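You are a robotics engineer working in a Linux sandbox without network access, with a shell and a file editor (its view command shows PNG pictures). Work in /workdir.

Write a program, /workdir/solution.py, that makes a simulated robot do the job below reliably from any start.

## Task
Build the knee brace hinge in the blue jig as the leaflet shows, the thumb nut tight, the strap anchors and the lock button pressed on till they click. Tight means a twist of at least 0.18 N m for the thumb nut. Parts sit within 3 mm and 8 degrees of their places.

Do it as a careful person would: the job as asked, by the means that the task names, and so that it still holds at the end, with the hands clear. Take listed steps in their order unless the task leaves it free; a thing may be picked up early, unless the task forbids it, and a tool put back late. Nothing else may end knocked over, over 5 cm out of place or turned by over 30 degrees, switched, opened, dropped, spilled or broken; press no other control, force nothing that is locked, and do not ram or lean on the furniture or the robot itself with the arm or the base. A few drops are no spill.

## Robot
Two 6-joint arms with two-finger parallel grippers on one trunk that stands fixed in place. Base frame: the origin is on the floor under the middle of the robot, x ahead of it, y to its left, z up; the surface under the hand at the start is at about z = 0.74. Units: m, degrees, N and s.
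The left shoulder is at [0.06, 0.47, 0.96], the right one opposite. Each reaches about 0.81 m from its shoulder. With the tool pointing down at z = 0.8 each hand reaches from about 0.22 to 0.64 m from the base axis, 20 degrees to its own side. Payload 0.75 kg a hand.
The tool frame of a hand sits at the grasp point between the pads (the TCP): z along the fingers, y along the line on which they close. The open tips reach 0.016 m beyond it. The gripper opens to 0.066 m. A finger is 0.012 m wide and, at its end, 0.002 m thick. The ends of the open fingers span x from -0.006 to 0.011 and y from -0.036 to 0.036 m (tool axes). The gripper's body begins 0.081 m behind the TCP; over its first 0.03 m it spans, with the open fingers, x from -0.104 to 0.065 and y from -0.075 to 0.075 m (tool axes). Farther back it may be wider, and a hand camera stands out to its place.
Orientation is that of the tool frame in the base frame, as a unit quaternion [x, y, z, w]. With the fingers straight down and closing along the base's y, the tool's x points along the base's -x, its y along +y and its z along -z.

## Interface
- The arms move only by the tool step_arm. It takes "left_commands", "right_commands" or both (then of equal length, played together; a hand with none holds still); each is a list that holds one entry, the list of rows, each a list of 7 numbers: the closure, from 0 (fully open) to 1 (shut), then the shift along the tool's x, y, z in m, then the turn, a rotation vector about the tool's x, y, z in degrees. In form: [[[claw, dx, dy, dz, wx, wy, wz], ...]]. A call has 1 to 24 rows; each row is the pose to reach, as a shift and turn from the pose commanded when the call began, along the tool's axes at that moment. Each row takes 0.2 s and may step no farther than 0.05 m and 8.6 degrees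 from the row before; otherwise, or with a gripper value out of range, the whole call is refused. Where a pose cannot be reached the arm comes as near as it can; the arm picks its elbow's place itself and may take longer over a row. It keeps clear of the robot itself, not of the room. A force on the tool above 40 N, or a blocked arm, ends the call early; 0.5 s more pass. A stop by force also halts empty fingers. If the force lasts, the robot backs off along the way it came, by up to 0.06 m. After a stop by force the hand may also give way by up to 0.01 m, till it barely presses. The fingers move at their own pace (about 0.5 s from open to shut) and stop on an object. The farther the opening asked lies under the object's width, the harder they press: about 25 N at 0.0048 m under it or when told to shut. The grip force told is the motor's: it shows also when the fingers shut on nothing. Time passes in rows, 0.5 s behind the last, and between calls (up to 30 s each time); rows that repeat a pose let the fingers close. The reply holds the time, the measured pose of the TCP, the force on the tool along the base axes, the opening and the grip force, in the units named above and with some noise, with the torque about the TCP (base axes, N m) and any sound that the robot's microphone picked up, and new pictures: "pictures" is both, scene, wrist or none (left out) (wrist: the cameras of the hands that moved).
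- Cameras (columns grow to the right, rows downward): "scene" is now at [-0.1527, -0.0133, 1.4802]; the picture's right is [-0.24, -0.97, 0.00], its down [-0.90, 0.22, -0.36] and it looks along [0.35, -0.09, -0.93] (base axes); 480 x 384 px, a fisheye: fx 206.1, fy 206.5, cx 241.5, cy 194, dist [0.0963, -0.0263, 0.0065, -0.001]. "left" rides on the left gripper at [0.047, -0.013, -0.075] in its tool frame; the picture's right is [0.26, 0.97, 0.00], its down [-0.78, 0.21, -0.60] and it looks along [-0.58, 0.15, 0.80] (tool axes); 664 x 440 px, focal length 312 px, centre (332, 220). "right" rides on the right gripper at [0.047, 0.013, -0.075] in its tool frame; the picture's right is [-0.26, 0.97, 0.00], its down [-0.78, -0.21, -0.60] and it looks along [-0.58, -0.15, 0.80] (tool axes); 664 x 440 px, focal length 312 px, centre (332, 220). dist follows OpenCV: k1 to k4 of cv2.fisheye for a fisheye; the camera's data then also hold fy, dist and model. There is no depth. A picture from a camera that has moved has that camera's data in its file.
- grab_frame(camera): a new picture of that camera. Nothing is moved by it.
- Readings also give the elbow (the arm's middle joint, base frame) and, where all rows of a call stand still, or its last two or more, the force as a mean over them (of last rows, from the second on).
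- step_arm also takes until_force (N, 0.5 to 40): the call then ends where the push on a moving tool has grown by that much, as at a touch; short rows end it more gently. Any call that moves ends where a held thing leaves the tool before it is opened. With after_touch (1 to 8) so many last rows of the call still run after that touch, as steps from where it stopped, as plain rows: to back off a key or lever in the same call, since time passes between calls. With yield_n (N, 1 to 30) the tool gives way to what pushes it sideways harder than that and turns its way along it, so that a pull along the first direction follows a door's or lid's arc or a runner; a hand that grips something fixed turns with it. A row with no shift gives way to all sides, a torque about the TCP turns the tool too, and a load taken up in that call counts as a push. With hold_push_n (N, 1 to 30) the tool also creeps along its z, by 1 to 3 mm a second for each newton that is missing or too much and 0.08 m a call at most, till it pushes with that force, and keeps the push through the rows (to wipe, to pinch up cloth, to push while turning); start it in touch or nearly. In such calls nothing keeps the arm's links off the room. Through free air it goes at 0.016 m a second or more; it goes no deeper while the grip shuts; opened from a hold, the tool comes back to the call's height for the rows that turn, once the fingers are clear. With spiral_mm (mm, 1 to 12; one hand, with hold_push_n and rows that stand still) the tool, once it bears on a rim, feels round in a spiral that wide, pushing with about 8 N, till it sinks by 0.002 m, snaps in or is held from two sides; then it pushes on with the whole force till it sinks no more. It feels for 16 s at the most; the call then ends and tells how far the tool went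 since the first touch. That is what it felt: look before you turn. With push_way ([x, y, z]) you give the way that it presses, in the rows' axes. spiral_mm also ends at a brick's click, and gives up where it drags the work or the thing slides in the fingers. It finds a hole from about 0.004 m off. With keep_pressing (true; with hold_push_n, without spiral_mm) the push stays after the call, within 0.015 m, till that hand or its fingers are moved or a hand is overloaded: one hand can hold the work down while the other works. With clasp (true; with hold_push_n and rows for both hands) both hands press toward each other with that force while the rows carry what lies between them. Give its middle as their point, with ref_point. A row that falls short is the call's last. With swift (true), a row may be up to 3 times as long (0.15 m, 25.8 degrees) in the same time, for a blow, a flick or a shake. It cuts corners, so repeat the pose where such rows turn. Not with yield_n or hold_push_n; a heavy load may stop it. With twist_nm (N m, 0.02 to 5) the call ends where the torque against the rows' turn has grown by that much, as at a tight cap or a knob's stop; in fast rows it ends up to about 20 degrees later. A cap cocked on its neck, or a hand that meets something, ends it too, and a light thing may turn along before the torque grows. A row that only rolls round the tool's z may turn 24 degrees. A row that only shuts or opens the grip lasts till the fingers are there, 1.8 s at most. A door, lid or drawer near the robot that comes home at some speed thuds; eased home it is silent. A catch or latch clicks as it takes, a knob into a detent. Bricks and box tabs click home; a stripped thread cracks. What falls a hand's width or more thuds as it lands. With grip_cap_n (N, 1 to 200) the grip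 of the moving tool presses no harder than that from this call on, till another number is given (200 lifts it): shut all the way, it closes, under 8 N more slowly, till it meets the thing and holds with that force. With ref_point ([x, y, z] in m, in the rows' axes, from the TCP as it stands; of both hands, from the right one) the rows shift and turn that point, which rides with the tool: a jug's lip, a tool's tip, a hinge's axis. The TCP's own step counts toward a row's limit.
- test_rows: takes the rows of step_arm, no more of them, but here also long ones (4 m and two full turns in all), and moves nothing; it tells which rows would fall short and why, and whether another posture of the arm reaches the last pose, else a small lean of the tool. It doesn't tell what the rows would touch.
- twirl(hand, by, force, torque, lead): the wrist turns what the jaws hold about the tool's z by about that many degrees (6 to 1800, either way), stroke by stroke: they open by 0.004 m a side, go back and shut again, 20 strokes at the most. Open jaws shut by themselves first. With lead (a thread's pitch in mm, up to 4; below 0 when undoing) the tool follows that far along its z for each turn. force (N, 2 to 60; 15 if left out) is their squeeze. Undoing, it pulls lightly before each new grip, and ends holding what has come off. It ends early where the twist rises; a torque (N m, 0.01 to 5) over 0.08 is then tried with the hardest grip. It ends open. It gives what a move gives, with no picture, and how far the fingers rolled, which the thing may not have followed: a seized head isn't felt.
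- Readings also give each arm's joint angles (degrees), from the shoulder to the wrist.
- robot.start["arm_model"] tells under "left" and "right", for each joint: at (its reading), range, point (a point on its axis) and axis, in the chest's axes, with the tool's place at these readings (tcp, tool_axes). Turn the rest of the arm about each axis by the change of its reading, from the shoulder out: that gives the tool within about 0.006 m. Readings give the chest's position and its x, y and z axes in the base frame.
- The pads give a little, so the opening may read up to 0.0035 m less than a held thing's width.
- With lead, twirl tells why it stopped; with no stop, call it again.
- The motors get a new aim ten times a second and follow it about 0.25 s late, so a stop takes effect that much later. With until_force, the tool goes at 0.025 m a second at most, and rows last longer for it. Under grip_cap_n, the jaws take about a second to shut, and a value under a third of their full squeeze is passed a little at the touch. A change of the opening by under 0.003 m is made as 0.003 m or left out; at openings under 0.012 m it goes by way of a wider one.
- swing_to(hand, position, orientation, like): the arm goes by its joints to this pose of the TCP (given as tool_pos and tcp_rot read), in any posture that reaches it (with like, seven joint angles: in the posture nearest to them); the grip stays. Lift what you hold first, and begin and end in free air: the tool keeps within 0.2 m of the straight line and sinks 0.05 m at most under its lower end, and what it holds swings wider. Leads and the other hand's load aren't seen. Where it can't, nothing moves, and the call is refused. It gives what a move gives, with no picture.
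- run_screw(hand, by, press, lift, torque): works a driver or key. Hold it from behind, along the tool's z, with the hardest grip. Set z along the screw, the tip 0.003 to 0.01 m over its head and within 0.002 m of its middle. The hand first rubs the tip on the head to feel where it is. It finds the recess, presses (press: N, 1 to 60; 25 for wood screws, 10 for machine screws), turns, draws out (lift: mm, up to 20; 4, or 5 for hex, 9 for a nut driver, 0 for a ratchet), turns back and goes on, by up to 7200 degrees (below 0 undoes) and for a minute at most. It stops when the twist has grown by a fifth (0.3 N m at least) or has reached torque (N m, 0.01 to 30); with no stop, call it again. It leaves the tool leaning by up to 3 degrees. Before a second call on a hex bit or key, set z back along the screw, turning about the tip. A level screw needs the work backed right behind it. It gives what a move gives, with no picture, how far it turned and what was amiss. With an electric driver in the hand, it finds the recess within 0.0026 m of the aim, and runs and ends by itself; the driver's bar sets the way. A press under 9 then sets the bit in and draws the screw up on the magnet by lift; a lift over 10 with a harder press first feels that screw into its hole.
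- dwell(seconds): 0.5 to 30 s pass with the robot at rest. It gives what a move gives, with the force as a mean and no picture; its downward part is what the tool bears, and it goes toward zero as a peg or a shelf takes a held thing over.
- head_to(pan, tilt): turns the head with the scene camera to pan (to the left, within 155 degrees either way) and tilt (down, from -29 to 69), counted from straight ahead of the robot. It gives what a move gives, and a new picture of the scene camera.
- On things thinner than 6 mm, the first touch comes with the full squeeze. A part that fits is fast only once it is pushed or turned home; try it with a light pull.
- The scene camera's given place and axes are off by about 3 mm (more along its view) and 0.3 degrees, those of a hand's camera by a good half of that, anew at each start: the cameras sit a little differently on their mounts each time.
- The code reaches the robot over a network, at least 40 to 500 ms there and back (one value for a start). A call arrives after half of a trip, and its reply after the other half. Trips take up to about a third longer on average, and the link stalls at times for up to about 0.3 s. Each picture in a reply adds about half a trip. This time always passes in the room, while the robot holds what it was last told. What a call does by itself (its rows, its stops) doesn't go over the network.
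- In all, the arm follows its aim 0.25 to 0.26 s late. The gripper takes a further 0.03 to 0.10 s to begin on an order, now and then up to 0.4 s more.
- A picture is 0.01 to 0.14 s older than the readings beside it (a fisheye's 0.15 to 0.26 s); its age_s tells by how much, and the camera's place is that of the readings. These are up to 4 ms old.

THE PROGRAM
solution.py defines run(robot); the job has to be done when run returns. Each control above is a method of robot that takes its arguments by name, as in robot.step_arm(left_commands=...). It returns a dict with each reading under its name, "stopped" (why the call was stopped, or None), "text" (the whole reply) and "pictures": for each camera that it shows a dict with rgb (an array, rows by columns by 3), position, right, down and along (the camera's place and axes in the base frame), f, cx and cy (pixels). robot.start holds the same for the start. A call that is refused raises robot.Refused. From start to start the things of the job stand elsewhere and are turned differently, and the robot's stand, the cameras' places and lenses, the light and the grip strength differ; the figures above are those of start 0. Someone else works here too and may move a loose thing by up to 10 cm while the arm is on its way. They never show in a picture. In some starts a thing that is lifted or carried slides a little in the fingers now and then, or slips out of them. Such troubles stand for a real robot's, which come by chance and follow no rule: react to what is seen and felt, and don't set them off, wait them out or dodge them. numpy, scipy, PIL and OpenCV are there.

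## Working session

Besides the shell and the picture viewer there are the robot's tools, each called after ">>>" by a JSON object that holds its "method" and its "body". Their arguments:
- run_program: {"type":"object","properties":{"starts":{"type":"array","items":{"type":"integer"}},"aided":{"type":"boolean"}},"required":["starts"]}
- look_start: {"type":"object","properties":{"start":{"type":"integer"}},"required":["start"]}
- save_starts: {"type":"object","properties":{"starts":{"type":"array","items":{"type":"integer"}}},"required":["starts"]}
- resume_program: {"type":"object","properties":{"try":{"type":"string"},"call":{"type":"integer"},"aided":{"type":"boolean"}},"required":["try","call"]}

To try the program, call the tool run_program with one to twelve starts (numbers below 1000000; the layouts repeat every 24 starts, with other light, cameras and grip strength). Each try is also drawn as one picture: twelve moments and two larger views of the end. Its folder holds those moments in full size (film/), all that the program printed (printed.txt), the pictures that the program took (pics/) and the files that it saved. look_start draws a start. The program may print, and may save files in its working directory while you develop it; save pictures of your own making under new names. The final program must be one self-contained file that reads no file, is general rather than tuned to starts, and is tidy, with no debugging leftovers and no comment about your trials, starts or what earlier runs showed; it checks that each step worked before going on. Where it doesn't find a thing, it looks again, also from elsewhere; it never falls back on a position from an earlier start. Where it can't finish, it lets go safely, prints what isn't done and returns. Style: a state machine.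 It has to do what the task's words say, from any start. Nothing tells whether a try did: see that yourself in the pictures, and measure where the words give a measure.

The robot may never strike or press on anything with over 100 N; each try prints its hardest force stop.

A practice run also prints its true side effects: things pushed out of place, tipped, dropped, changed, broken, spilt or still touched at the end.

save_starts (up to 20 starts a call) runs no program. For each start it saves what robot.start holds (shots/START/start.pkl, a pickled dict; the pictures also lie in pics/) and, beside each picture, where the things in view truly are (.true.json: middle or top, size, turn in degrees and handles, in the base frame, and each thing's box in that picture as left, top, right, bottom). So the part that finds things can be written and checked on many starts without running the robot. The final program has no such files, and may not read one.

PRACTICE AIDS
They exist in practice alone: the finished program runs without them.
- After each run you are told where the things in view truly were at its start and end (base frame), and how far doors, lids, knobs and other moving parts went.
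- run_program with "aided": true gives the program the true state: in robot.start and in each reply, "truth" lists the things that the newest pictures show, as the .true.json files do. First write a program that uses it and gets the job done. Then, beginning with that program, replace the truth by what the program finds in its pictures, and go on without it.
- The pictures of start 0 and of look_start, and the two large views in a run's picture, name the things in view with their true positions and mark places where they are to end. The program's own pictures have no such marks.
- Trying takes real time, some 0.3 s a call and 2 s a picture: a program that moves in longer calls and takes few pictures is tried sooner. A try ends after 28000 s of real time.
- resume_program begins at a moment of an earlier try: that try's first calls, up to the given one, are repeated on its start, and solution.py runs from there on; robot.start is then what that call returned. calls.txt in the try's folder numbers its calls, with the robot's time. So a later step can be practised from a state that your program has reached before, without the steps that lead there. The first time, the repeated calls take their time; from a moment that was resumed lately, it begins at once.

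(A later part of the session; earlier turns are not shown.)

>>> {"method": "run_program", "body": {"starts": [0,1,2,3,4,5,6,8,10,11,12,13], "aided": true}}

```text
start 0: the program ran to its end; ended at 676 s after 452 calls; force stops 0; side effects: none; picture: runs/029_start0/film.png
truly, at the start (base frame, m): round knee pad middle [0.657, 0.335, 0.745], turned -87.0 degrees; hinge hub middle [0.684, 0.426, 0.763], turned -90.0 degrees; long thigh bar middle [0.455, 0.146, 0.764], turned -93.0 degrees; nylon washer middle [0.388, -0.019, 0.759], turned -93.0 degrees; short calf bar middle [0.4, 0.157, 0.76], turned -93.0 degrees; nylon washer middle [0.442, -0.082, 0.759], turned -93.0 degrees; angle plate middle [0.41, -0.201, 0.762], turned -93.0 degrees; green stop pin middle [0.385, -0.08, 0.765], turned -93.0 degrees; red stop pin middle [0.383, -0.122, 0.765], turned -93.0 degrees; padded cuff middle [0.406, 0.33, 0.753], turned -112.0 degrees; padded cuff middle [0.417, 0.427, 0.753], turned -110.0 degrees; padded cuff middle [0.462, -0.322, 0.753], turned -86.0 degrees; padded cuff middle [0.509, -0.473, 0.753], turned -72.0 degrees; thumb nut middle [0.656, -0.278, 0.752], turned -113.0 degrees; lock button middle [0.771, -0.35, 0.747], turned -117.0 degrees; strap anchor middle [0.57, 0.363, 0.747], turned -79.0 degrees
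truly, at the end (base frame, m): round knee pad middle [0.593, 0.01, 0.757], turned -28.0 degrees; hinge hub middle [0.599, 0.01, 0.785], turned -91.0 degrees; nylon washer middle [0.592, 0.01, 0.769], turned -108.0 degrees; long thigh bar middle [0.592, 0.114, 0.778], turned -90.0 degrees; nylon washer middle [0.593, 0.01, 0.777], turned -53.0 degrees; short calf bar middle [0.592, -0.083, 0.78], turned -90.0 degrees; nylon washer middle [0.592, 0.01, 0.784], turned -157.0 degrees; angle plate middle [0.599, 0.009, 0.789], turned -90.0 degrees; padded cuff middle [0.592, 0.115, 0.772], turned -90.0 degrees; padded cuff middle [0.591, 0.205, 0.772], turned -90.0 degrees; padded cuff middle [0.592, -0.165, 0.779], turned -90.0 degrees; padded cuff middle [0.591, -0.085, 0.779], turned -90.0 degrees; strap anchor middle [0.57, 0.363, 0.747], turned -79.0 degrees; strap anchor middle [0.579, 0.451, 0.747], turned -55.0 degrees; strap anchor middle [0.571, -0.384, 0.747], turned -85.0 degrees; hinge parts board middle [0.421, 0.009, 0.752], turned -93.0 degrees
placed 12 t 675.9 calls 452 cpu 37

start 1: the program ran to its end; ended at 457 s after 291 calls; force stops 0; side effects: none; picture: runs/029_start1/film.png
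truly, at the start (base frame, m): round knee pad middle [0.74, 0.311, 0.745], turned -93.0 degrees; hinge hub middle [0.752, 0.439, 0.763], turned -98.0 degrees; nylon washer middle [0.436, -0.013, 0.759], turned -91.0 degrees; long thigh bar middle [0.439, 0.156, 0.764], turned -91.0 degrees; nylon washer middle [0.379, -0.012, 0.759], turned -91.0 degrees; short calf bar middle [0.384, 0.165, 0.76], turned -91.0 degrees; nylon washer middle [0.435, -0.073, 0.759], turned -91.0 degrees; angle plate middle [0.408, -0.193, 0.762], turned -91.0 degrees; green stop pin middle [0.378, -0.073, 0.765], turned -91.0 degrees; red stop pin middle [0.377, -0.115, 0.765], turned -91.0 degrees; padded cuff middle [0.441, 0.34, 0.753], turned -92.0 degrees; padded cuff middle [0.46, 0.477, 0.753], turned -93.0 degrees; padded cuff middle [0.431, -0.287, 0.753], turned -93.0 degrees; padded cuff middle [0.448, -0.414, 0.753], turned -83.0 degrees; thumb nut middle [0.658, -0.316, 0.752], turned -128.0 degrees; strap anchor middle [0.582, 0.363, 0.747], turned -102.0 degrees
truly, at the end (base frame, m): round knee pad middle [0.592, 0.01, 0.757], turned -117.0 degrees; hinge hub middle [0.6, 0.011, 0.785], turned -91.0 degrees; long thigh bar middle [0.451, 0.152, 0.764], turned -91.0 degrees; short calf bar middle [0.384, 0.165, 0.76], turned -91.0 degrees; nylon washer middle [0.592, 0.01, 0.769], turned -52.0 degrees; angle plate middle [0.408, -0.192, 0.762], turned -91.0 degrees; padded cuff middle [0.592, 0.206, 0.772], turned -90.0 degrees; padded cuff middle [0.591, 0.115, 0.772], turned -90.0 degrees; padded cuff middle [0.591, -0.086, 0.779], turned 90.0 degrees; padded cuff middle [0.592, -0.165, 0.779], turned -90.0 degrees; thumb nut middle [0.658, -0.316, 0.752],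 turned -128.0 degrees; lock button middle [0.674, -0.442, 0.747], turned -70.0 degrees; strap anchor middle [0.582, 0.363, 0.747], turned -102.0 degrees; strap anchor middle [0.471, 0.408, 0.747], turned -85.0 degrees; strap anchor middle [0.526, -0.258, 0.747], turned -76.0 degrees; strap anchor middle [0.55, -0.371, 0.747], turned -91.0 degrees
Not done: thigh bar, washer, calf bar, washer, plate, green pin, red pin, nut, button, anchor, anchor, anchor, anchor
placed 7 t 457.3 calls 291 cpu 25

start 2: the program ran to its end; ended at 427 s after 206 calls; force stops 0; side effects: none; picture: runs/029_start2/film.png
truly, at the start (base frame, m): round knee pad middle [0.661, 0.317, 0.745], turned -116.0 degrees; hinge hub middle [0.765, 0.428, 0.763], turned -77.0 degrees; nylon washer middle [0.466, -0.029, 0.759], turned -91.0 degrees; long thigh bar middle [0.469, 0.14, 0.764], turned -91.0 degrees; nylon washer middle [0.409, -0.027, 0.759], turned -91.0 degrees; short calf bar middle [0.414, 0.15, 0.76], turned -91.0 degrees; nylon washer middle [0.465, -0.088, 0.759], turned -91.0 degrees; angle plate middle [0.437, -0.208, 0.762], turned -91.0 degrees; green stop pin middle [0.408, -0.088, 0.765], turned -91.0 degrees; red stop pin middle [0.407, -0.13, 0.765], turned -91.0 degrees; padded cuff middle [0.434, 0.323, 0.753], turned -103.0 degrees; padded cuff middle [0.431, 0.448, 0.753], turned -59.0 degrees; padded cuff middle [0.459, -0.313, 0.753], turned -93.0 degrees; padded cuff middle [0.429, -0.433, 0.753], turned -66.0 degrees; thumb nut middle [0.694, -0.278, 0.752], turned -73.0 degrees; lock button middle [0.769, -0.41, 0.747], turned -92.0 degrees
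truly, at the end (base frame, m): round knee pad middle [0.661, 0.317, 0.745], turned -116.0 degrees; hinge hub middle [0.765, 0.428, 0.763], turned -77.0 degrees; nylon washer middle [0.466, -0.029, 0.759], turned -91.0 degrees; long thigh bar middle [0.469, 0.14, 0.764], turned -91.0 degrees; short calf bar middle [0.414, 0.15, 0.76], turned -91.0 degrees; angle plate middle [0.437, -0.208, 0.762], turned -91.0 degrees; padded cuff middle [0.591, 0.205, 0.772], turned -90.0 degrees; padded cuff middle [0.591, 0.115, 0.772], turned 90.0 degrees; padded cuff middle [0.489, -0.285, 0.752], turned -15.0 degrees; padded cuff middle [0.591, -0.086, 0.779], turned 90.0 degrees; thumb nut middle [0.694, -0.278, 0.752], turned -73.0 degrees; lock button middle [0.769, -0.41, 0.747], turned -92.0 degrees; strap anchor middle [0.547, 0.322, 0.747], turned -96.0 degrees; strap anchor middle [0.543, 0.427, 0.747], turned -97.0 degrees; strap anchor middle [0.582, -0.308, 0.747], turned -128.0 degrees; strap anchor middle [0.588, -0.397, 0.747], turned -61.0 degrees
Not done: cuff, pad, hub, washer, thigh bar, washer, calf bar, washer, plate, green pin, red pin, nut, button, anchor, anchor, anchor, anchor
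placed 3 t 426.7 calls 206 cpu 34

start 3: the program ran to its end; ended at 849 s after 515 calls; force stops 0; side effects: none; picture: runs/029_start3/film.png
truly, at the start (base frame, m): round knee pad middle [0.646, 0.34, 0.745], turned -89.0 degrees; hinge hub middle [0.699, 0.429, 0.763], turned -84.0 degrees; nylon washer middle [0.454, -0.035, 0.759], turned -94.0 degrees; long thigh bar middle [0.467, 0.134, 0.764], turned -94.0 degrees; nylon washer middle [0.398, -0.031, 0.759], turned -94.0 degrees; short calf bar middle [0.413, 0.146, 0.76], turned -94.0 degrees; nylon washer middle [0.45, -0.095, 0.759], turned -94.0 degrees; angle plate middle [0.415, -0.212, 0.762], turned -94.0 degrees; green stop pin middle [0.393, -0.091, 0.765], turned -94.0 degrees; red stop pin middle [0.39, -0.133, 0.765], turned -94.0 degrees; padded cuff middle [0.441, 0.339, 0.753], turned -90.0 degrees; padded cuff middle [0.4, 0.458, 0.753], turned -93.0 degrees; padded cuff middle [0.452, -0.327, 0.753], turned -83.0 degrees; padded cuff middle [0.458, -0.455, 0.753], turned -69.0 degrees; thumb nut middle [0.628, -0.289, 0.752], turned -53.0 degrees; lock button middle [0.665, -0.355, 0.747], turned -51.0 degrees
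truly, at the end (base frame, m): round knee pad middle [0.593, 0.01, 0.757], turned -163.0 degrees; hinge hub middle [0.599, 0.009, 0.785], turned -89.0 degrees; long thigh bar middle [0.591, 0.113, 0.778], turned -90.0 degrees; short calf bar middle [0.591, -0.084, 0.78], turned -90.0 degrees; nylon washer middle [0.592, 0.009, 0.769], turned -57.0 degrees; angle plate middle [0.599, 0.009, 0.789], turned -89.0 degrees; green stop pin middle [0.392, -0.09, 0.765], turned -94.0 degrees; red stop pin middle [0.389, -0.132, 0.765], turned -94.0 degrees; padded cuff middle [0.591, 0.115, 0.772], turned -90.0 degrees; padded cuff middle [0.591, 0.205, 0.772], turned -90.0 degrees; padded cuff middle [0.592, -0.166, 0.779], turned -90.0 degrees; padded cuff middle [0.591, -0.086, 0.779], turned -90.0 degrees; thumb nut middle [0.628, -0.289, 0.752], turned -53.0 degrees; lock button middle [0.665, -0.355, 0.747], turned -51.0 degrees; strap anchor middle [0.55, 0.361, 0.747], turned -116.0 degrees; strap anchor middle [0.59, 0.448, 0.747], turned -94.0 degrees
placed 12 t 848.9 calls 515 cpu 38

start 4: the program ran to its end; ended at 1032 s after 673 calls; force stops 0; side effects: none; picture: runs/029_start4/film.png
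truly, at the start (base frame, m): round knee pad middle [0.699, 0.324, 0.745], turned -109.0 degrees; hinge hub middle [0.714, 0.427, 0.763], turned -125.0 degrees; nylon washer middle [0.448, -0.032, 0.759], turned -91.0 degrees; long thigh bar middle [0.451, 0.137, 0.764], turned -91.0 degrees; nylon washer middle [0.391, -0.031, 0.759], turned -91.0 degrees; short calf bar middle [0.396, 0.146, 0.76], turned -91.0 degrees; nylon washer middle [0.447, -0.092, 0.759], turned -91.0 degrees; angle plate middle [0.42, -0.211, 0.762], turned -91.0 degrees; green stop pin middle [0.39, -0.092, 0.765], turned -91.0 degrees; red stop pin middle [0.389, -0.134, 0.765], turned -91.0 degrees; padded cuff middle [0.444, 0.329, 0.753], turned -95.0 degrees; padded cuff middle [0.446, 0.425, 0.753], turned -67.0 degrees; padded cuff middle [0.456, -0.318, 0.753], turned -76.0 degrees; padded cuff middle [0.433, -0.443, 0.753], turned -97.0 degrees; thumb nut middle [0.696, -0.311, 0.752], turned -61.0 degrees; lock button middle [0.596, -0.299, 0.747], turned -89.0 degrees
truly, at the end (base frame, m): round knee pad middle [0.593, 0.01, 0.757], turned -117.0 degrees; hinge hub middle [0.599, 0.01, 0.785], turned -92.0 degrees; nylon washer middle [0.591, 0.011, 0.769], turned -107.0 degrees; long thigh bar middle [0.592, 0.115, 0.778], turned -90.0 degrees; nylon washer middle [0.591, 0.011, 0.777], turned -106.0 degrees; short calf bar middle [0.505, 0.015, 0.744], turned -87.0 degrees; nylon washer middle [0.489, -0.011, 0.742], turned -102.0 degrees; angle plate middle [0.42, -0.211, 0.762], turned -91.0 degrees; green stop pin middle [0.39, -0.092, 0.765], turned -91.0 degrees; padded cuff middle [0.591, 0.205, 0.772], turned -90.0 degrees; padded cuff middle [0.591, 0.115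, 0.772], turned 90.0 degrees; padded cuff middle [0.591, -0.085, 0.779], turned -90.0 degrees; padded cuff middle [0.591, -0.165, 0.779], turned -90.0 degrees; thumb nut middle [0.696, -0.311, 0.752], turned -61.0 degrees; strap anchor middle [0.584, 0.306, 0.747], turned -59.0 degrees; strap anchor middle [0.562, 0.394, 0.747], turned -91.0 degrees
placed 9 t 1031.5 calls 673 cpu 71

start 5: the program ran to its end; ended at 840 s after 461 calls; force stops 0; side effects: none; picture: runs/029_start5/film.png
truly, at the start (base frame, m): round knee pad middle [0.701, 0.246, 0.745], turned -93.0 degrees; hinge hub middle [0.774, 0.366, 0.763], turned -57.0 degrees; nylon washer middle [0.476, -0.019, 0.759], turned -88.0 degrees; long thigh bar middle [0.47, 0.15, 0.764], turned -88.0 degrees; nylon washer middle [0.419, -0.021, 0.759], turned -88.0 degrees; short calf bar middle [0.415, 0.156, 0.76], turned -88.0 degrees; nylon washer middle [0.478, -0.079, 0.759], turned -88.0 degrees; angle plate middle [0.456, -0.2, 0.762], turned -88.0 degrees; green stop pin middle [0.421, -0.082, 0.765], turned -88.0 degrees; red stop pin middle [0.422, -0.124, 0.765], turned -88.0 degrees; padded cuff middle [0.424, 0.331, 0.753], turned -86.0 degrees; padded cuff middle [0.414, 0.404, 0.753], turned -94.0 degrees; padded cuff middle [0.448, -0.303, 0.753], turned -76.0 degrees; padded cuff middle [0.452, -0.418, 0.753], turned -62.0 degrees; thumb nut middle [0.643, -0.269, 0.752], turned -101.0 degrees; lock button middle [0.768, -0.341, 0.747], turned -81.0 degrees
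truly, at the end (base frame, m): round knee pad middle [0.593, 0.01, 0.757], turned -118.0 degrees; hinge hub middle [0.599, 0.01, 0.785], turned -89.0 degrees; nylon washer middle [0.591, 0.01, 0.777], turned -106.0 degrees; long thigh bar middle [0.591, 0.114, 0.778], turned -90.0 degrees; nylon washer middle [0.591, 0.01, 0.784], turned -107.0 degrees; short calf bar middle [0.591, -0.083, 0.78], turned -90.0 degrees; nylon washer middle [0.591, 0.01, 0.769], turned -65.0 degrees; angle plate middle [0.599, 0.01, 0.789], turned -90.0 degrees; padded cuff middle [0.592, 0.114, 0.772], turned -90.0 degrees; padded cuff middle [0.592, 0.205, 0.772], turned -90.0 degrees; padded cuff middle [0.592, -0.165, 0.779], turned -90.0 degrees; padded cuff middle [0.591, -0.085, 0.779], turned -90.0 degrees; strap anchor middle [0.552, 0.325, 0.747], turned -72.0 degrees; strap anchor middle [0.594, 0.466, 0.747], turned -64.0 degrees; strap anchor middle [0.561, -0.285, 0.747], turned -107.0 degrees; strap anchor middle [0.57, -0.35, 0.747], turned -75.0 degrees
placed 12 t 839.6 calls 461 cpu 60

start 6: the program ran to its end; ended at 1094 s after 616 calls; force stops 0; side effects: kb dial is still touched; picture: runs/029_start6/film.png
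truly, at the start (base frame, m): round knee pad middle [0.674, 0.344, 0.745], turned -86.0 degrees; hinge hub middle [0.662, 0.447, 0.763], turned -89.0 degrees; nylon washer middle [0.446, -0.01, 0.759], turned -91.0 degrees; long thigh bar middle [0.449, 0.159, 0.764], turned -91.0 degrees; nylon washer middle [0.389, -0.009, 0.759], turned -91.0 degrees; short calf bar middle [0.394, 0.168, 0.76], turned -91.0 degrees; nylon washer middle [0.445, -0.07, 0.759], turned -91.0 degrees; angle plate middle [0.418, -0.189, 0.762], turned -91.0 degrees; green stop pin middle [0.388, -0.07, 0.765], turned -91.0 degrees; red stop pin middle [0.388, -0.112, 0.765], turned -91.0 degrees; padded cuff middle [0.428, 0.336, 0.753], turned -92.0 degrees; padded cuff middle [0.416, 0.456, 0.753], turned -75.0 degrees; padded cuff middle [0.439, -0.307, 0.753], turned -90.0 degrees; padded cuff middle [0.444, -0.401, 0.753], turned -55.0 degrees; thumb nut middle [0.706, -0.222, 0.752], turned -72.0 degrees; lock button middle [0.603, -0.319, 0.747], turned -79.0 degrees
truly, at the end (base frame, m): round knee pad middle [0.593, 0.009, 0.757], turned -128.0 degrees; hinge hub middle [0.599, 0.01, 0.785], turned -89.0 degrees; nylon washer middle [0.591, 0.009, 0.769], turned -103.0 degrees; long thigh bar middle [0.591, 0.113, 0.778], turned -90.0 degrees; nylon washer middle [0.591, 0.009, 0.776], turned -138.0 degrees; short calf bar middle [0.592, -0.084, 0.781], turned -90.0 degrees; angle plate middle [0.598, 0.01, 0.791], turned -90.0 degrees; green stop pin middle [0.388, -0.069, 0.765], turned -91.0 degrees; red stop pin middle [0.388, -0.111, 0.765], turned -91.0 degrees; padded cuff middle [0.591, 0.115, 0.772], turned -90.0 degrees; padded cuff middle [0.591, 0.205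, 0.772], turned -91.0 degrees; padded cuff middle [0.592, -0.086, 0.779], turned 90.0 degrees; padded cuff middle [0.592, -0.166, 0.779], turned -90.0 degrees; lock button middle [0.603, -0.319, 0.747], turned -79.0 degrees; strap anchor middle [0.575, 0.287, 0.747], turned -91.0 degrees; strap anchor middle [0.521, 0.381, 0.747], turned -99.0 degrees
placed 11 t 1092.9 calls 616 cpu 60

start 8: the program ran to its end; ended at 989 s after 528 calls; force stops 0; side effects: none; picture: runs/029_start8/film.png
truly, at the start (base frame, m): round knee pad middle [0.688, 0.314, 0.745], turned -125.0 degrees; hinge hub middle [0.696, 0.433, 0.763], turned -81.0 degrees; nylon washer middle [0.472, -0.032, 0.759], turned -90.0 degrees; long thigh bar middle [0.473, 0.137, 0.764], turned -90.0 degrees; nylon washer middle [0.415, -0.031, 0.759], turned -90.0 degrees; short calf bar middle [0.418, 0.146, 0.76], turned -90.0 degrees; nylon washer middle [0.472, -0.092, 0.759], turned -90.0 degrees; angle plate middle [0.446, -0.212, 0.762], turned -90.0 degrees; green stop pin middle [0.415, -0.092, 0.765], turned -90.0 degrees; red stop pin middle [0.415, -0.134, 0.765], turned -90.0 degrees; padded cuff middle [0.399, 0.308, 0.753], turned -88.0 degrees; padded cuff middle [0.411, 0.415, 0.753], turned -73.0 degrees; padded cuff middle [0.406, -0.309, 0.753], turned -96.0 degrees; padded cuff middle [0.448, -0.433, 0.753], turned -68.0 degrees; thumb nut middle [0.566, -0.257, 0.752], turned -89.0 degrees; lock button middle [0.699, -0.406, 0.747], turned -70.0 degrees
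truly, at the end (base frame, m): round knee pad middle [0.592, 0.011, 0.757], turned -66.0 degrees; hinge hub middle [0.599, 0.01, 0.785], turned -89.0 degrees; nylon washer middle [0.591, 0.009, 0.769], turned -105.0 degrees; long thigh bar middle [0.591, 0.113, 0.778], turned -90.0 degrees; short calf bar middle [0.59, -0.084, 0.78], turned -90.0 degrees; angle plate middle [0.598, 0.01, 0.789], turned -89.0 degrees; green stop pin middle [0.414, -0.092, 0.765], turned -90.0 degrees; red stop pin middle [0.414, -0.134, 0.765], turned -90.0 degrees; padded cuff middle [0.592, 0.114, 0.772], turned 90.0 degrees; padded cuff middle [0.591, 0.204, 0.772], turned -90.0 degrees; padded cuff middle [0.591, -0.086, 0.779], turned 90.0 degrees; padded cuff middle [0.591, -0.166, 0.779], turned -90.0 degrees; thumb nut middle [0.566, -0.257, 0.752], turned -89.0 degrees; lock button middle [0.699, -0.406, 0.747], turned -70.0 degrees; strap anchor middle [0.567, 0.341, 0.747], turned -98.0 degrees; strap anchor middle [0.55, 0.455, 0.747], turned -125.0 degrees
placed 12 t 988.4 calls 528 cpu 95

start 10: the program ran to its end; ended at 1097 s after 552 calls; force stops 0; side effects: none; picture: runs/029_start10/film.png
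truly, at the start (base frame, m): round knee pad middle [0.67, 0.324, 0.745], turned -73.0 degrees; hinge hub middle [0.771, 0.316, 0.763], turned -122.0 degrees; nylon washer middle [0.452, -0.014, 0.759], turned -96.0 degrees; long thigh bar middle [0.469, 0.154, 0.764], turned -96.0 degrees; nylon washer middle [0.395, -0.009, 0.759], turned -96.0 degrees; short calf bar middle [0.415, 0.167, 0.76], turned -96.0 degrees; nylon washer middle [0.446, -0.074, 0.759], turned -96.0 degrees; angle plate middle [0.408, -0.191, 0.762], turned -96.0 degrees; green stop pin middle [0.389, -0.069, 0.765], turned -96.0 degrees; red stop pin middle [0.385, -0.111, 0.765], turned -96.0 degrees; padded cuff middle [0.422, 0.336, 0.753], turned -80.0 degrees; padded cuff middle [0.437, 0.431, 0.753], turned -81.0 degrees; padded cuff middle [0.43, -0.296, 0.753], turned -86.0 degrees; padded cuff middle [0.426, -0.423, 0.753], turned -91.0 degrees; thumb nut middle [0.698, -0.312, 0.752], turned -103.0 degrees; lock button middle [0.626, -0.276, 0.747], turned -105.0 degrees
truly, at the end (base frame, m): round knee pad middle [0.593, 0.009, 0.757], turned -113.0 degrees; hinge hub middle [0.599, 0.01, 0.785], turned -91.0 degrees; nylon washer middle [0.591, 0.01, 0.769], turned -114.0 degrees; long thigh bar middle [0.591, 0.115, 0.778], turned -90.0 degrees; short calf bar middle [0.592, -0.082, 0.78], turned -89.0 degrees; nylon washer middle [0.59, 0.01, 0.784], turned -76.0 degrees; angle plate middle [0.435, -0.17, 0.756], turned -98.0 degrees; green stop pin middle [0.388, -0.069, 0.765], turned -96.0 degrees; red stop pin middle [0.384, -0.111, 0.765], turned -97.0 degrees; padded cuff middle [0.591, 0.116, 0.772], turned 90.0 degrees; padded cuff middle [0.591, 0.206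, 0.772], turned -90.0 degrees; padded cuff middle [0.592, -0.165, 0.779], turned -90.0 degrees; padded cuff middle [0.592, -0.085, 0.779], turned -90.0 degrees; thumb nut middle [0.698, -0.312, 0.752], turned -103.0 degrees; lock button middle [0.626, -0.276, 0.747], turned -105.0 degrees; strap anchor middle [0.573, 0.329, 0.747], turned -88.0 degrees
placed 11 t 1096.8 calls 552 cpu 87

start 11: the program ran to its end; ended at 808 s after 439 calls; force stops 0; side effects: none; picture: runs/029_start11/film.png
truly, at the start (base frame, m): round knee pad middle [0.735, 0.374, 0.745], turned -111.0 degrees; hinge hub middle [0.739, 0.467, 0.763], turned -98.0 degrees; nylon washer middle [0.451, 0.013, 0.759], turned -92.0 degrees; long thigh bar middle [0.456, 0.182, 0.764], turned -92.0 degrees; nylon washer middle [0.394, 0.015, 0.759], turned -92.0 degrees; short calf bar middle [0.401, 0.192, 0.76], turned -92.0 degrees; nylon washer middle [0.449, -0.047, 0.759], turned -92.0 degrees; angle plate middle [0.419, -0.166, 0.762], turned -92.0 degrees; green stop pin middle [0.392, -0.046, 0.765], turned -92.0 degrees; red stop pin middle [0.39, -0.088, 0.765], turned -92.0 degrees; padded cuff middle [0.398, 0.37, 0.753], turned -94.0 degrees; padded cuff middle [0.452, 0.474, 0.753], turned -75.0 degrees; padded cuff middle [0.409, -0.279, 0.753], turned -92.0 degrees; padded cuff middle [0.431, -0.399, 0.753], turned -114.0 degrees; thumb nut middle [0.689, -0.209, 0.752], turned -66.0 degrees; strap anchor middle [0.561, 0.412, 0.747], turned -80.0 degrees
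truly, at the end (base frame, m): round knee pad middle [0.593, 0.06, 0.757], turned -105.0 degrees; hinge hub middle [0.599, 0.06, 0.785], turned -91.0 degrees; long thigh bar middle [0.591, 0.164, 0.778], turned -90.0 degrees; short calf bar middle [0.592, -0.033, 0.78], turned -90.0 degrees; nylon washer middle [0.591, 0.06, 0.769], turned -60.0 degrees; angle plate middle [0.598, 0.06, 0.789], turned -91.0 degrees; padded cuff middle [0.591, 0.255, 0.772], turned -90.0 degrees; padded cuff middle [0.591, 0.164, 0.772], turned -90.0 degrees; padded cuff middle [0.592, -0.115, 0.779], turned -90.0 degrees; padded cuff middle [0.592, -0.035, 0.779], turned 90.0 degrees; thumb nut middle [0.689, -0.209, 0.752], turned -66.0 degrees; lock button middle [0.646, -0.371, 0.747], turned -64.0 degrees; strap anchor middle [0.561, 0.412, 0.747], turned -80.0 degrees; strap anchor middle [0.594, 0.501, 0.747], turned -95.0 degrees; strap anchor middle [0.67, -0.303, 0.747], turned -83.0 degrees; strap anchor middle [0.555, -0.365, 0.747], turned -59.0 degrees
placed 12 t 807.5 calls 439 cpu 38

start 12: the program ran to its end; ended at 516 s after 294 calls; force stops 0; side effects: none; picture: runs/029_start12/film.png
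truly, at the start (base frame, m): round knee pad middle [0.745, 0.321, 0.745], turned -94.0 degrees; hinge hub middle [0.717, 0.416, 0.763], turned -81.0 degrees; long thigh bar middle [0.459, 0.162, 0.764], turned -91.0 degrees; nylon washer middle [0.399, -0.006, 0.759], turned -91.0 degrees; short calf bar middle [0.404, 0.171, 0.76], turned -91.0 degrees; nylon washer middle [0.455, -0.067, 0.759], turned -91.0 degrees; angle plate middle [0.427, -0.186, 0.762], turned -91.0 degrees; green stop pin middle [0.398, -0.067, 0.765], turned -91.0 degrees; red stop pin middle [0.397, -0.109, 0.765], turned -91.0 degrees; padded cuff middle [0.444, 0.333, 0.753], turned -97.0 degrees; padded cuff middle [0.458, 0.466, 0.753], turned -88.0 degrees; padded cuff middle [0.407, -0.299, 0.753], turned -101.0 degrees; padded cuff middle [0.446, -0.421, 0.753], turned -79.0 degrees; thumb nut middle [0.67, -0.244, 0.752], turned -128.0 degrees; lock button middle [0.577, -0.337, 0.747], turned -63.0 degrees; strap anchor middle [0.577, 0.362, 0.747], turned -95.0 degrees
truly, at the end (base frame, m): round knee pad middle [0.593, 0.01, 0.757], turned -82.0 degrees; hinge hub middle [0.6, 0.01, 0.785], turned -92.0 degrees; long thigh bar middle [0.473, 0.158, 0.764], turned -91.0 degrees; nylon washer middle [0.399, -0.006, 0.759], turned -91.0 degrees; short calf bar middle [0.404, 0.171, 0.76], turned -91.0 degrees; nylon washer middle [0.591, 0.011, 0.769], turned -59.0 degrees; angle plate middle [0.428, -0.186, 0.762], turned -91.0 degrees; padded cuff middle [0.591, 0.205, 0.772], turned -90.0 degrees; padded cuff middle [0.592, 0.115, 0.772], turned -90.0 degrees; padded cuff middle [0.591, -0.085, 0.779], turned -90.0 degrees; padded cuff middle [0.591, -0.165, 0.779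], turned -90.0 degrees; thumb nut middle [0.67, -0.244, 0.752], turned -128.0 degrees; lock button middle [0.577, -0.337, 0.747], turned -63.0 degrees; strap anchor middle [0.577, 0.362, 0.747], turned -95.0 degrees; strap anchor middle [0.612, 0.431, 0.747], turned -54.0 degrees; strap anchor middle [0.594, -0.274, 0.747], turned -105.0 degrees
Not done: thigh bar, washer, calf bar, washer, plate, green pin, red pin, nut, button, anchor, anchor, anchor, anchor
placed 7 t 516.3 calls 294 cpu 26

start 13: the program ran to its end; ended at 610 s after 340 calls; force stops 0; side effects: none; picture: runs/029_start13/film.png
truly, at the start (base frame, m): round knee pad middle [0.659, 0.303, 0.745], turned -107.0 degrees; hinge hub middle [0.751, 0.342, 0.763], turned -86.0 degrees; nylon washer middle [0.453, -0.011, 0.759], turned -93.0 degrees; long thigh bar middle [0.462, 0.157, 0.764], turned -93.0 degrees; nylon washer middle [0.396, -0.008, 0.759], turned -93.0 degrees; short calf bar middle [0.407, 0.168, 0.76], turned -93.0 degrees; nylon washer middle [0.449, -0.071, 0.759], turned -93.0 degrees; angle plate middle [0.417, -0.19, 0.762], turned -93.0 degrees; green stop pin middle [0.392, -0.069, 0.765], turned -93.0 degrees; red stop pin middle [0.39, -0.111, 0.765], turned -93.0 degrees; padded cuff middle [0.414, 0.335, 0.753], turned -75.0 degrees; padded cuff middle [0.429, 0.439, 0.753], turned -90.0 degrees; padded cuff middle [0.418, -0.292, 0.753], turned -85.0 degrees; padded cuff middle [0.444, -0.428, 0.753], turned -104.0 degrees; thumb nut middle [0.673, -0.281, 0.752], turned -79.0 degrees; lock button middle [0.576, -0.398, 0.747], turned -112.0 degrees
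truly, at the end (base frame, m): round knee pad middle [0.593, 0.01, 0.757], turned -76.0 degrees; hinge hub middle [0.6, 0.01, 0.785], turned -91.0 degrees; nylon washer middle [0.592, 0.011, 0.769], turned -50.0 degrees; long thigh bar middle [0.513, 0.149, 0.746], turned -90.0 degrees; short calf bar middle [0.407, 0.169, 0.76], turned -93.0 degrees; nylon washer middle [0.505, -0.024, 0.741], turned -142.0 degrees; angle plate middle [0.417, -0.189, 0.762], turned -93.0 degrees; padded cuff middle [0.591, 0.115, 0.772], turned -90.0 degrees; padded cuff middle [0.591, 0.205, 0.772], turned -90.0 degrees; padded cuff middle [0.591, -0.086, 0.779], turned -90.0 degrees; padded cuff middle [0.591, -0.166, 0.779], turned -90.0 degrees; thumb nut middle [0.673, -0.281, 0.752], turned -79.0 degrees; lock button middle [0.576, -0.398, 0.747], turned -112.0 degrees; strap anchor middle [0.538, 0.314, 0.747], turned -93.0 degrees; strap anchor middle [0.6, 0.397, 0.747], turned -73.0 degrees; strap anchor middle [0.545, -0.295, 0.747], turned -108.0 degrees
Not done: thigh bar, washer, calf bar, washer, plate, green pin, red pin, nut, button, anchor, anchor, anchor, anchor
placed 7 t 609.4 calls 340 cpu 30
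```

```bash
cd /workdir; for s in 0 1 2 3 4 5 6 8 10 11 12 13; do echo "S$s: $(grep "DROP\|RESULT" runs/029_start$s/log.txt | sed -E 's/\[ *([0-9]+) +([0-9]+)[0-9.]*\] DROP ([a-z ]+) row.*/\1 \3/; s/.*RESULT (ok|FAIL).* tries ([0-9]+)/\1\2;/' | tr '\n' ' ')"; done; cat dev/g.sh
```

```text
S0: 155 hub ok2; 197 washer ok2; 244 thigh bar ok2; 310 calf bar ok2; 386 plate ok2; 
S1: 58 cuff ok2; 250 thigh bar FAIL8; 
S2: FAIL1; 
S3: 245 washer ok2; 304 thigh bar ok2; 348 washer ok2; 389 calf bar ok2; 470 plate ok2; 
S4: 52 cuff ok2; 137 pad ok2; 199 washer ok2; 249 thigh bar ok2; 326 calf bar 
S5: 115 cuff ok2; 174 hub ok2; 239 thigh bar ok3; 347 calf bar ok2; 426 plate ok2; 
S6: 242 hub ok2; 282 washer ok2; 328 thigh bar ok2; 399 calf bar ok2; 499 plate 
S8: 244 washer ok2; 291 thigh bar ok4; 359 washer ok2; 399 calf bar ok2; 479 plate ok2; 
S10: 37 cuff ok2; 227 washer ok2; 274 thigh bar ok2; 327 washer ok2; 371 calf bar ok2; 447 plate 
S11: 159 hub ok4; 240 thigh bar ok2; 324 calf bar ok2; 408 plate ok2; 
S12: 52 cuff ok2; 204 washer ok2; 247 thigh bar FAIL8; 
S13: 114 cuff ok2; 204 washer ok2; 243 thigh bar FAIL1; 
#!/bin/bash
# g.sh run from to [width]: terse log
awk -v a=$2 -v b=$3 '{n=substr($0,2); sub(/^ +/,"",n); n=n+0} n>=a && n<=b' /workdir/runs/$1/log.txt | grep -vE ' (jig|tray) [01]\.|glide|heal|hover|sink|== (pick|recover|choose|advance)| 0\.[0-3][0-9] n|stops so' | sed 's/  */ /g; s/ cpu.*//; s/d \[[^]]*\] s [0-9]* *//; s/^\[ *\([0-9]*\) [0-9.]*\]/\1/' | awk '!/TRUE/ || !s[substr($0,index($0," "))]++' | cut -c1-${4:-150}
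```

```bash
cd /workdir; echo S1; dev/g.sh 029_start1 246 275 170 | head -40; echo S12; dev/g.sh 029_start12 245 268 170 | head -30
```

```text
S1
247 grasp: miss [ 0.1 0.5 -0.1] [ 0.2 0. -0.5] F [-1. -2. 2.] open 34.1
248 opening 20.9 of 22
249 == place step 7
250 DROP thigh bar row 4 at [0.518 0.129 0.816]
252 == search step 7
254 left thigh bar 0.93 n127 | seen [445.3 44.6 757.4] true [0.451, 0.152] foot 0.758 yaw -91.0 tilt 0
254 ? thigh bar 0 [0.446 0.044 0.747] yaw -1 leans False support 0.96 n125 room True
254 ? thigh bar 0 [0.446 0.045 0.758] yaw -1 leans True support 0.92 n122 room True
254 score 0.60 plain 0.76
254 + thigh bar [0.448 0.044 0.748] -1 leans False 0 | seen [447.1 44.7 752.5] true [0.451, 0.152] foot 0.758 yaw -91.0 tilt 0
254 TRUE long thigh bar [0.451, 0.152, 0.764] yaw -91.0 tilt 0
254 plan thigh bar left cost 27.6 tilt 39 drop 0.0 relay False width 22 skew 0
257 == search step 7
260 left thigh bar 0.88 n129 | seen [445.3 44.9 757.6] true [0.451, 0.152] foot 0.758 yaw -91.0 tilt 0
260 left thigh bar 0.75 n101 | seen [450. 44.4 748.9] true [0.451, 0.152] foot 0.758 yaw -91.0 tilt 0
260 plan thigh bar left cost 27.6 tilt 39 drop 0.0 relay False width 22 skew 0
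263 == search step 7
266 left thigh bar 0.82 n120 | seen [445.3 44.9 757.6] true [0.451, 0.152] foot 0.758 yaw -91.0 tilt 0
266 left thigh bar 0.71 n95 | seen [450.2 44.8 748.9] true [0.451, 0.152] foot 0.758 yaw -91.0 tilt 0
266 ? thigh bar 0 [0.447 0.045 0.747] yaw -2 leans False support 0.86 n121 room True
266 ? thigh bar 0 [0.446 0.045 0.757] yaw -1 leans True support 0.79 n112 room True
266 score 0.33 plain 0.87
266 + thigh bar [0.451 0.044 0.748] -1 leans False 0 | seen [447. 44.8 754.4] true [0.451, 0.152] foot 0.758 yaw -91.0 tilt 0
266 plan thigh bar left cost 27.6 tilt 39 drop 0.0 relay False width 22 skew 0
269 == search step 7
272 left thigh bar 0.92 n132 | seen [445.2 45.1 757.5] true [0.451, 0.152] foot 0.758 yaw -91.0 tilt 0
272 left thigh bar 0.74 n101 | seen [449.9 44.8 748.9] true [0.451, 0.152] foot 0.758 yaw -91.0 tilt 0
272 plan thigh bar left cost 27.6 tilt 39 drop 0.0 relay False width 22 skew 0
275 == search step 7
S12
245 opening 20.7 of 22
246 == place step 7
247 DROP thigh bar row 4 at [0.535 0.139 0.816]
249 == search step 7
251 left thigh bar 0.72 n101 | seen [473.2 55.2 757.5] true [0.473, 0.158] foot 0.758 yaw -91.0 tilt 0
251 ? thigh bar 0 [0.474 0.055 0.747] yaw -1 leans False support 0.79 n104 room True
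251 ? thigh bar 0 [0.474 0.055 0.758] yaw -1 leans True support 0.81 n110 room True
251 score 0.43 plain 0.79
251 TRUE long thigh bar [0.473, 0.158, 0.764] yaw -91.0 tilt 0
254 right thigh bar 0.73 n60 | seen [474.2 56.9 757.5] true [0.473, 0.158] foot 0.758 yaw -91.0 tilt 0
257 ? thigh bar 0 [0.474 0.056 0.747] yaw -1 leans False support 0.76 n126 room True
257 ? thigh bar 0 [0.473 0.056 0.758] yaw -1 leans True support 0.70 n97 room True
257 score 0.52 plain 1.00
257 + thigh bar [0.478 0.057 0.748] -1 leans False 0 | seen [474.9 56.5 754.4] true [0.473, 0.158] foot 0.758 yaw -91.0 tilt 0
257 plan thigh bar left cost 27.7 tilt 39 drop 0.0 relay False width 22 skew 0
260 == search step 7
263 left thigh bar 0.78 n106 | seen [472.9 55.4 757.8] true [0.473, 0.158] foot 0.758 yaw -91.0 tilt 0
263 left thigh bar 0.76 n98 | seen [478.3 56.1 748.3] true [0.473, 0.158] foot 0.758 yaw -91.0 tilt 0
263 plan thigh bar left cost 27.7 tilt 39 drop 0.0 relay False width 22 skew 0
266 == search step 7
```

```bash
cd /workdir; echo S2; dev/g.sh 029_start2 105 150 170 | head -50; echo S13;  dev/g.sh 029_start13 240 290 170 | head -40
```

```text
S2
105 ? cuff 0 [ 0.429 -0.418 0.74 ] yaw 26 leans False support 0.83 n45 room False
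105 ? cuff 0 [ 0.429 -0.404 0.749] yaw 32 leans True support 0.80 n44 room True
105 score 0.52 plain 0.88
105 + cuff [ 0.429 -0.415 0.745] 30 leans True 3 | seen [ 429.4 -404.2 748.9] true [0.429, -0.433] foot 0.74 yaw -66.0 tilt 0
105 TRUE padded cuff [0.591, 0.205, 0.772] yaw -90.0 tilt 0; padded cuff [0.591, 0.115, 0.772] yaw 90.0 tilt 0; padded cuff [0.487, -0.287, 0.752] yaw -11.0 tilt 148; pad
107 right cuff 0.97 n61 | seen [ 429.8 -431.3 739.7] true [0.429, -0.433] foot 0.74 yaw -66.0 tilt 0
110 right cuff 0.91 n21 | seen [ 429.1 -431.2 739.2] true [0.429, -0.433] foot 0.74 yaw -66.0 tilt 0
110 plan cuff right cost 8.2 tilt 31 drop 0.0 relay False width 8 skew 0
113 right cuff 0.92 n22 | seen [ 429.1 -431.5 739.6] true [0.429, -0.433] foot 0.74 yaw -66.0 tilt 0
115 right cuff 0.89 n16 | seen [ 429.6 -431.9 739. ] true [0.429, -0.433] foot 0.74 yaw -66.0 tilt 0
120 grasp: miss [-0. -0.5 0.4] [-0.2 -0.2 -0.2] F [ 1. -3. 1.] open 20.1
121 opening 6.8 of 8
122 == place step 2
125 right cuff 0.88 n139 | seen [ 575.5 -109.5 801.7] true [0.576, -0.112] foot 0.802 yaw 90.0 tilt 1
127 right cuff 0.88 n139 | seen [592. -84.7 784. ] true [0.593, -0.087] foot 0.783 yaw 90.0 tilt 1
138 right cuff 0.87 n131 | seen [591.1 -83. 766.5] true [0.591, -0.086] foot 0.766 yaw 90.0 tilt 2
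138 entered 0 at 0.5 tilt 0.5: miss [0.5 0.4 0.5] [-0.1 -0.5 0.2] F [-0. -0. 2.] open 6.8
138 == release step 2
140 == check step 2
142 right cuff 0.97 n220 | seen [591.3 -83.2 765.6] true [0.591, -0.086] foot 0.766 yaw 90.0 tilt 0
142 sits cuff [-0.2 0.2 -0.3] tilt 1.1 turned 0.0
142 == next_step step 2
142 plan cuff right cost 4.1 tilt 11 drop 0.0 relay False width 50 skew 0
144 == search step 3
146 TRUE padded cuff [0.591, 0.205, 0.772] yaw -90.0 tilt 0; padded cuff [0.591, 0.115, 0.772] yaw 90.0 tilt 0; padded cuff [0.489, -0.285, 0.752] yaw -15.0 tilt 148; pad
S13
240 grasp: miss [-0.3 -0. 0.7] [-0. 0. -0.] F [-1. -2. 1.] open 34.0
241 opening 21.0 of 22
242 == place step 7
243 DROP thigh bar row 5 at [0.565 0.14 0.824]
245 == search step 7
247 TRUE long thigh bar [0.513, 0.149, 0.746] yaw -90.0 tilt 140
```

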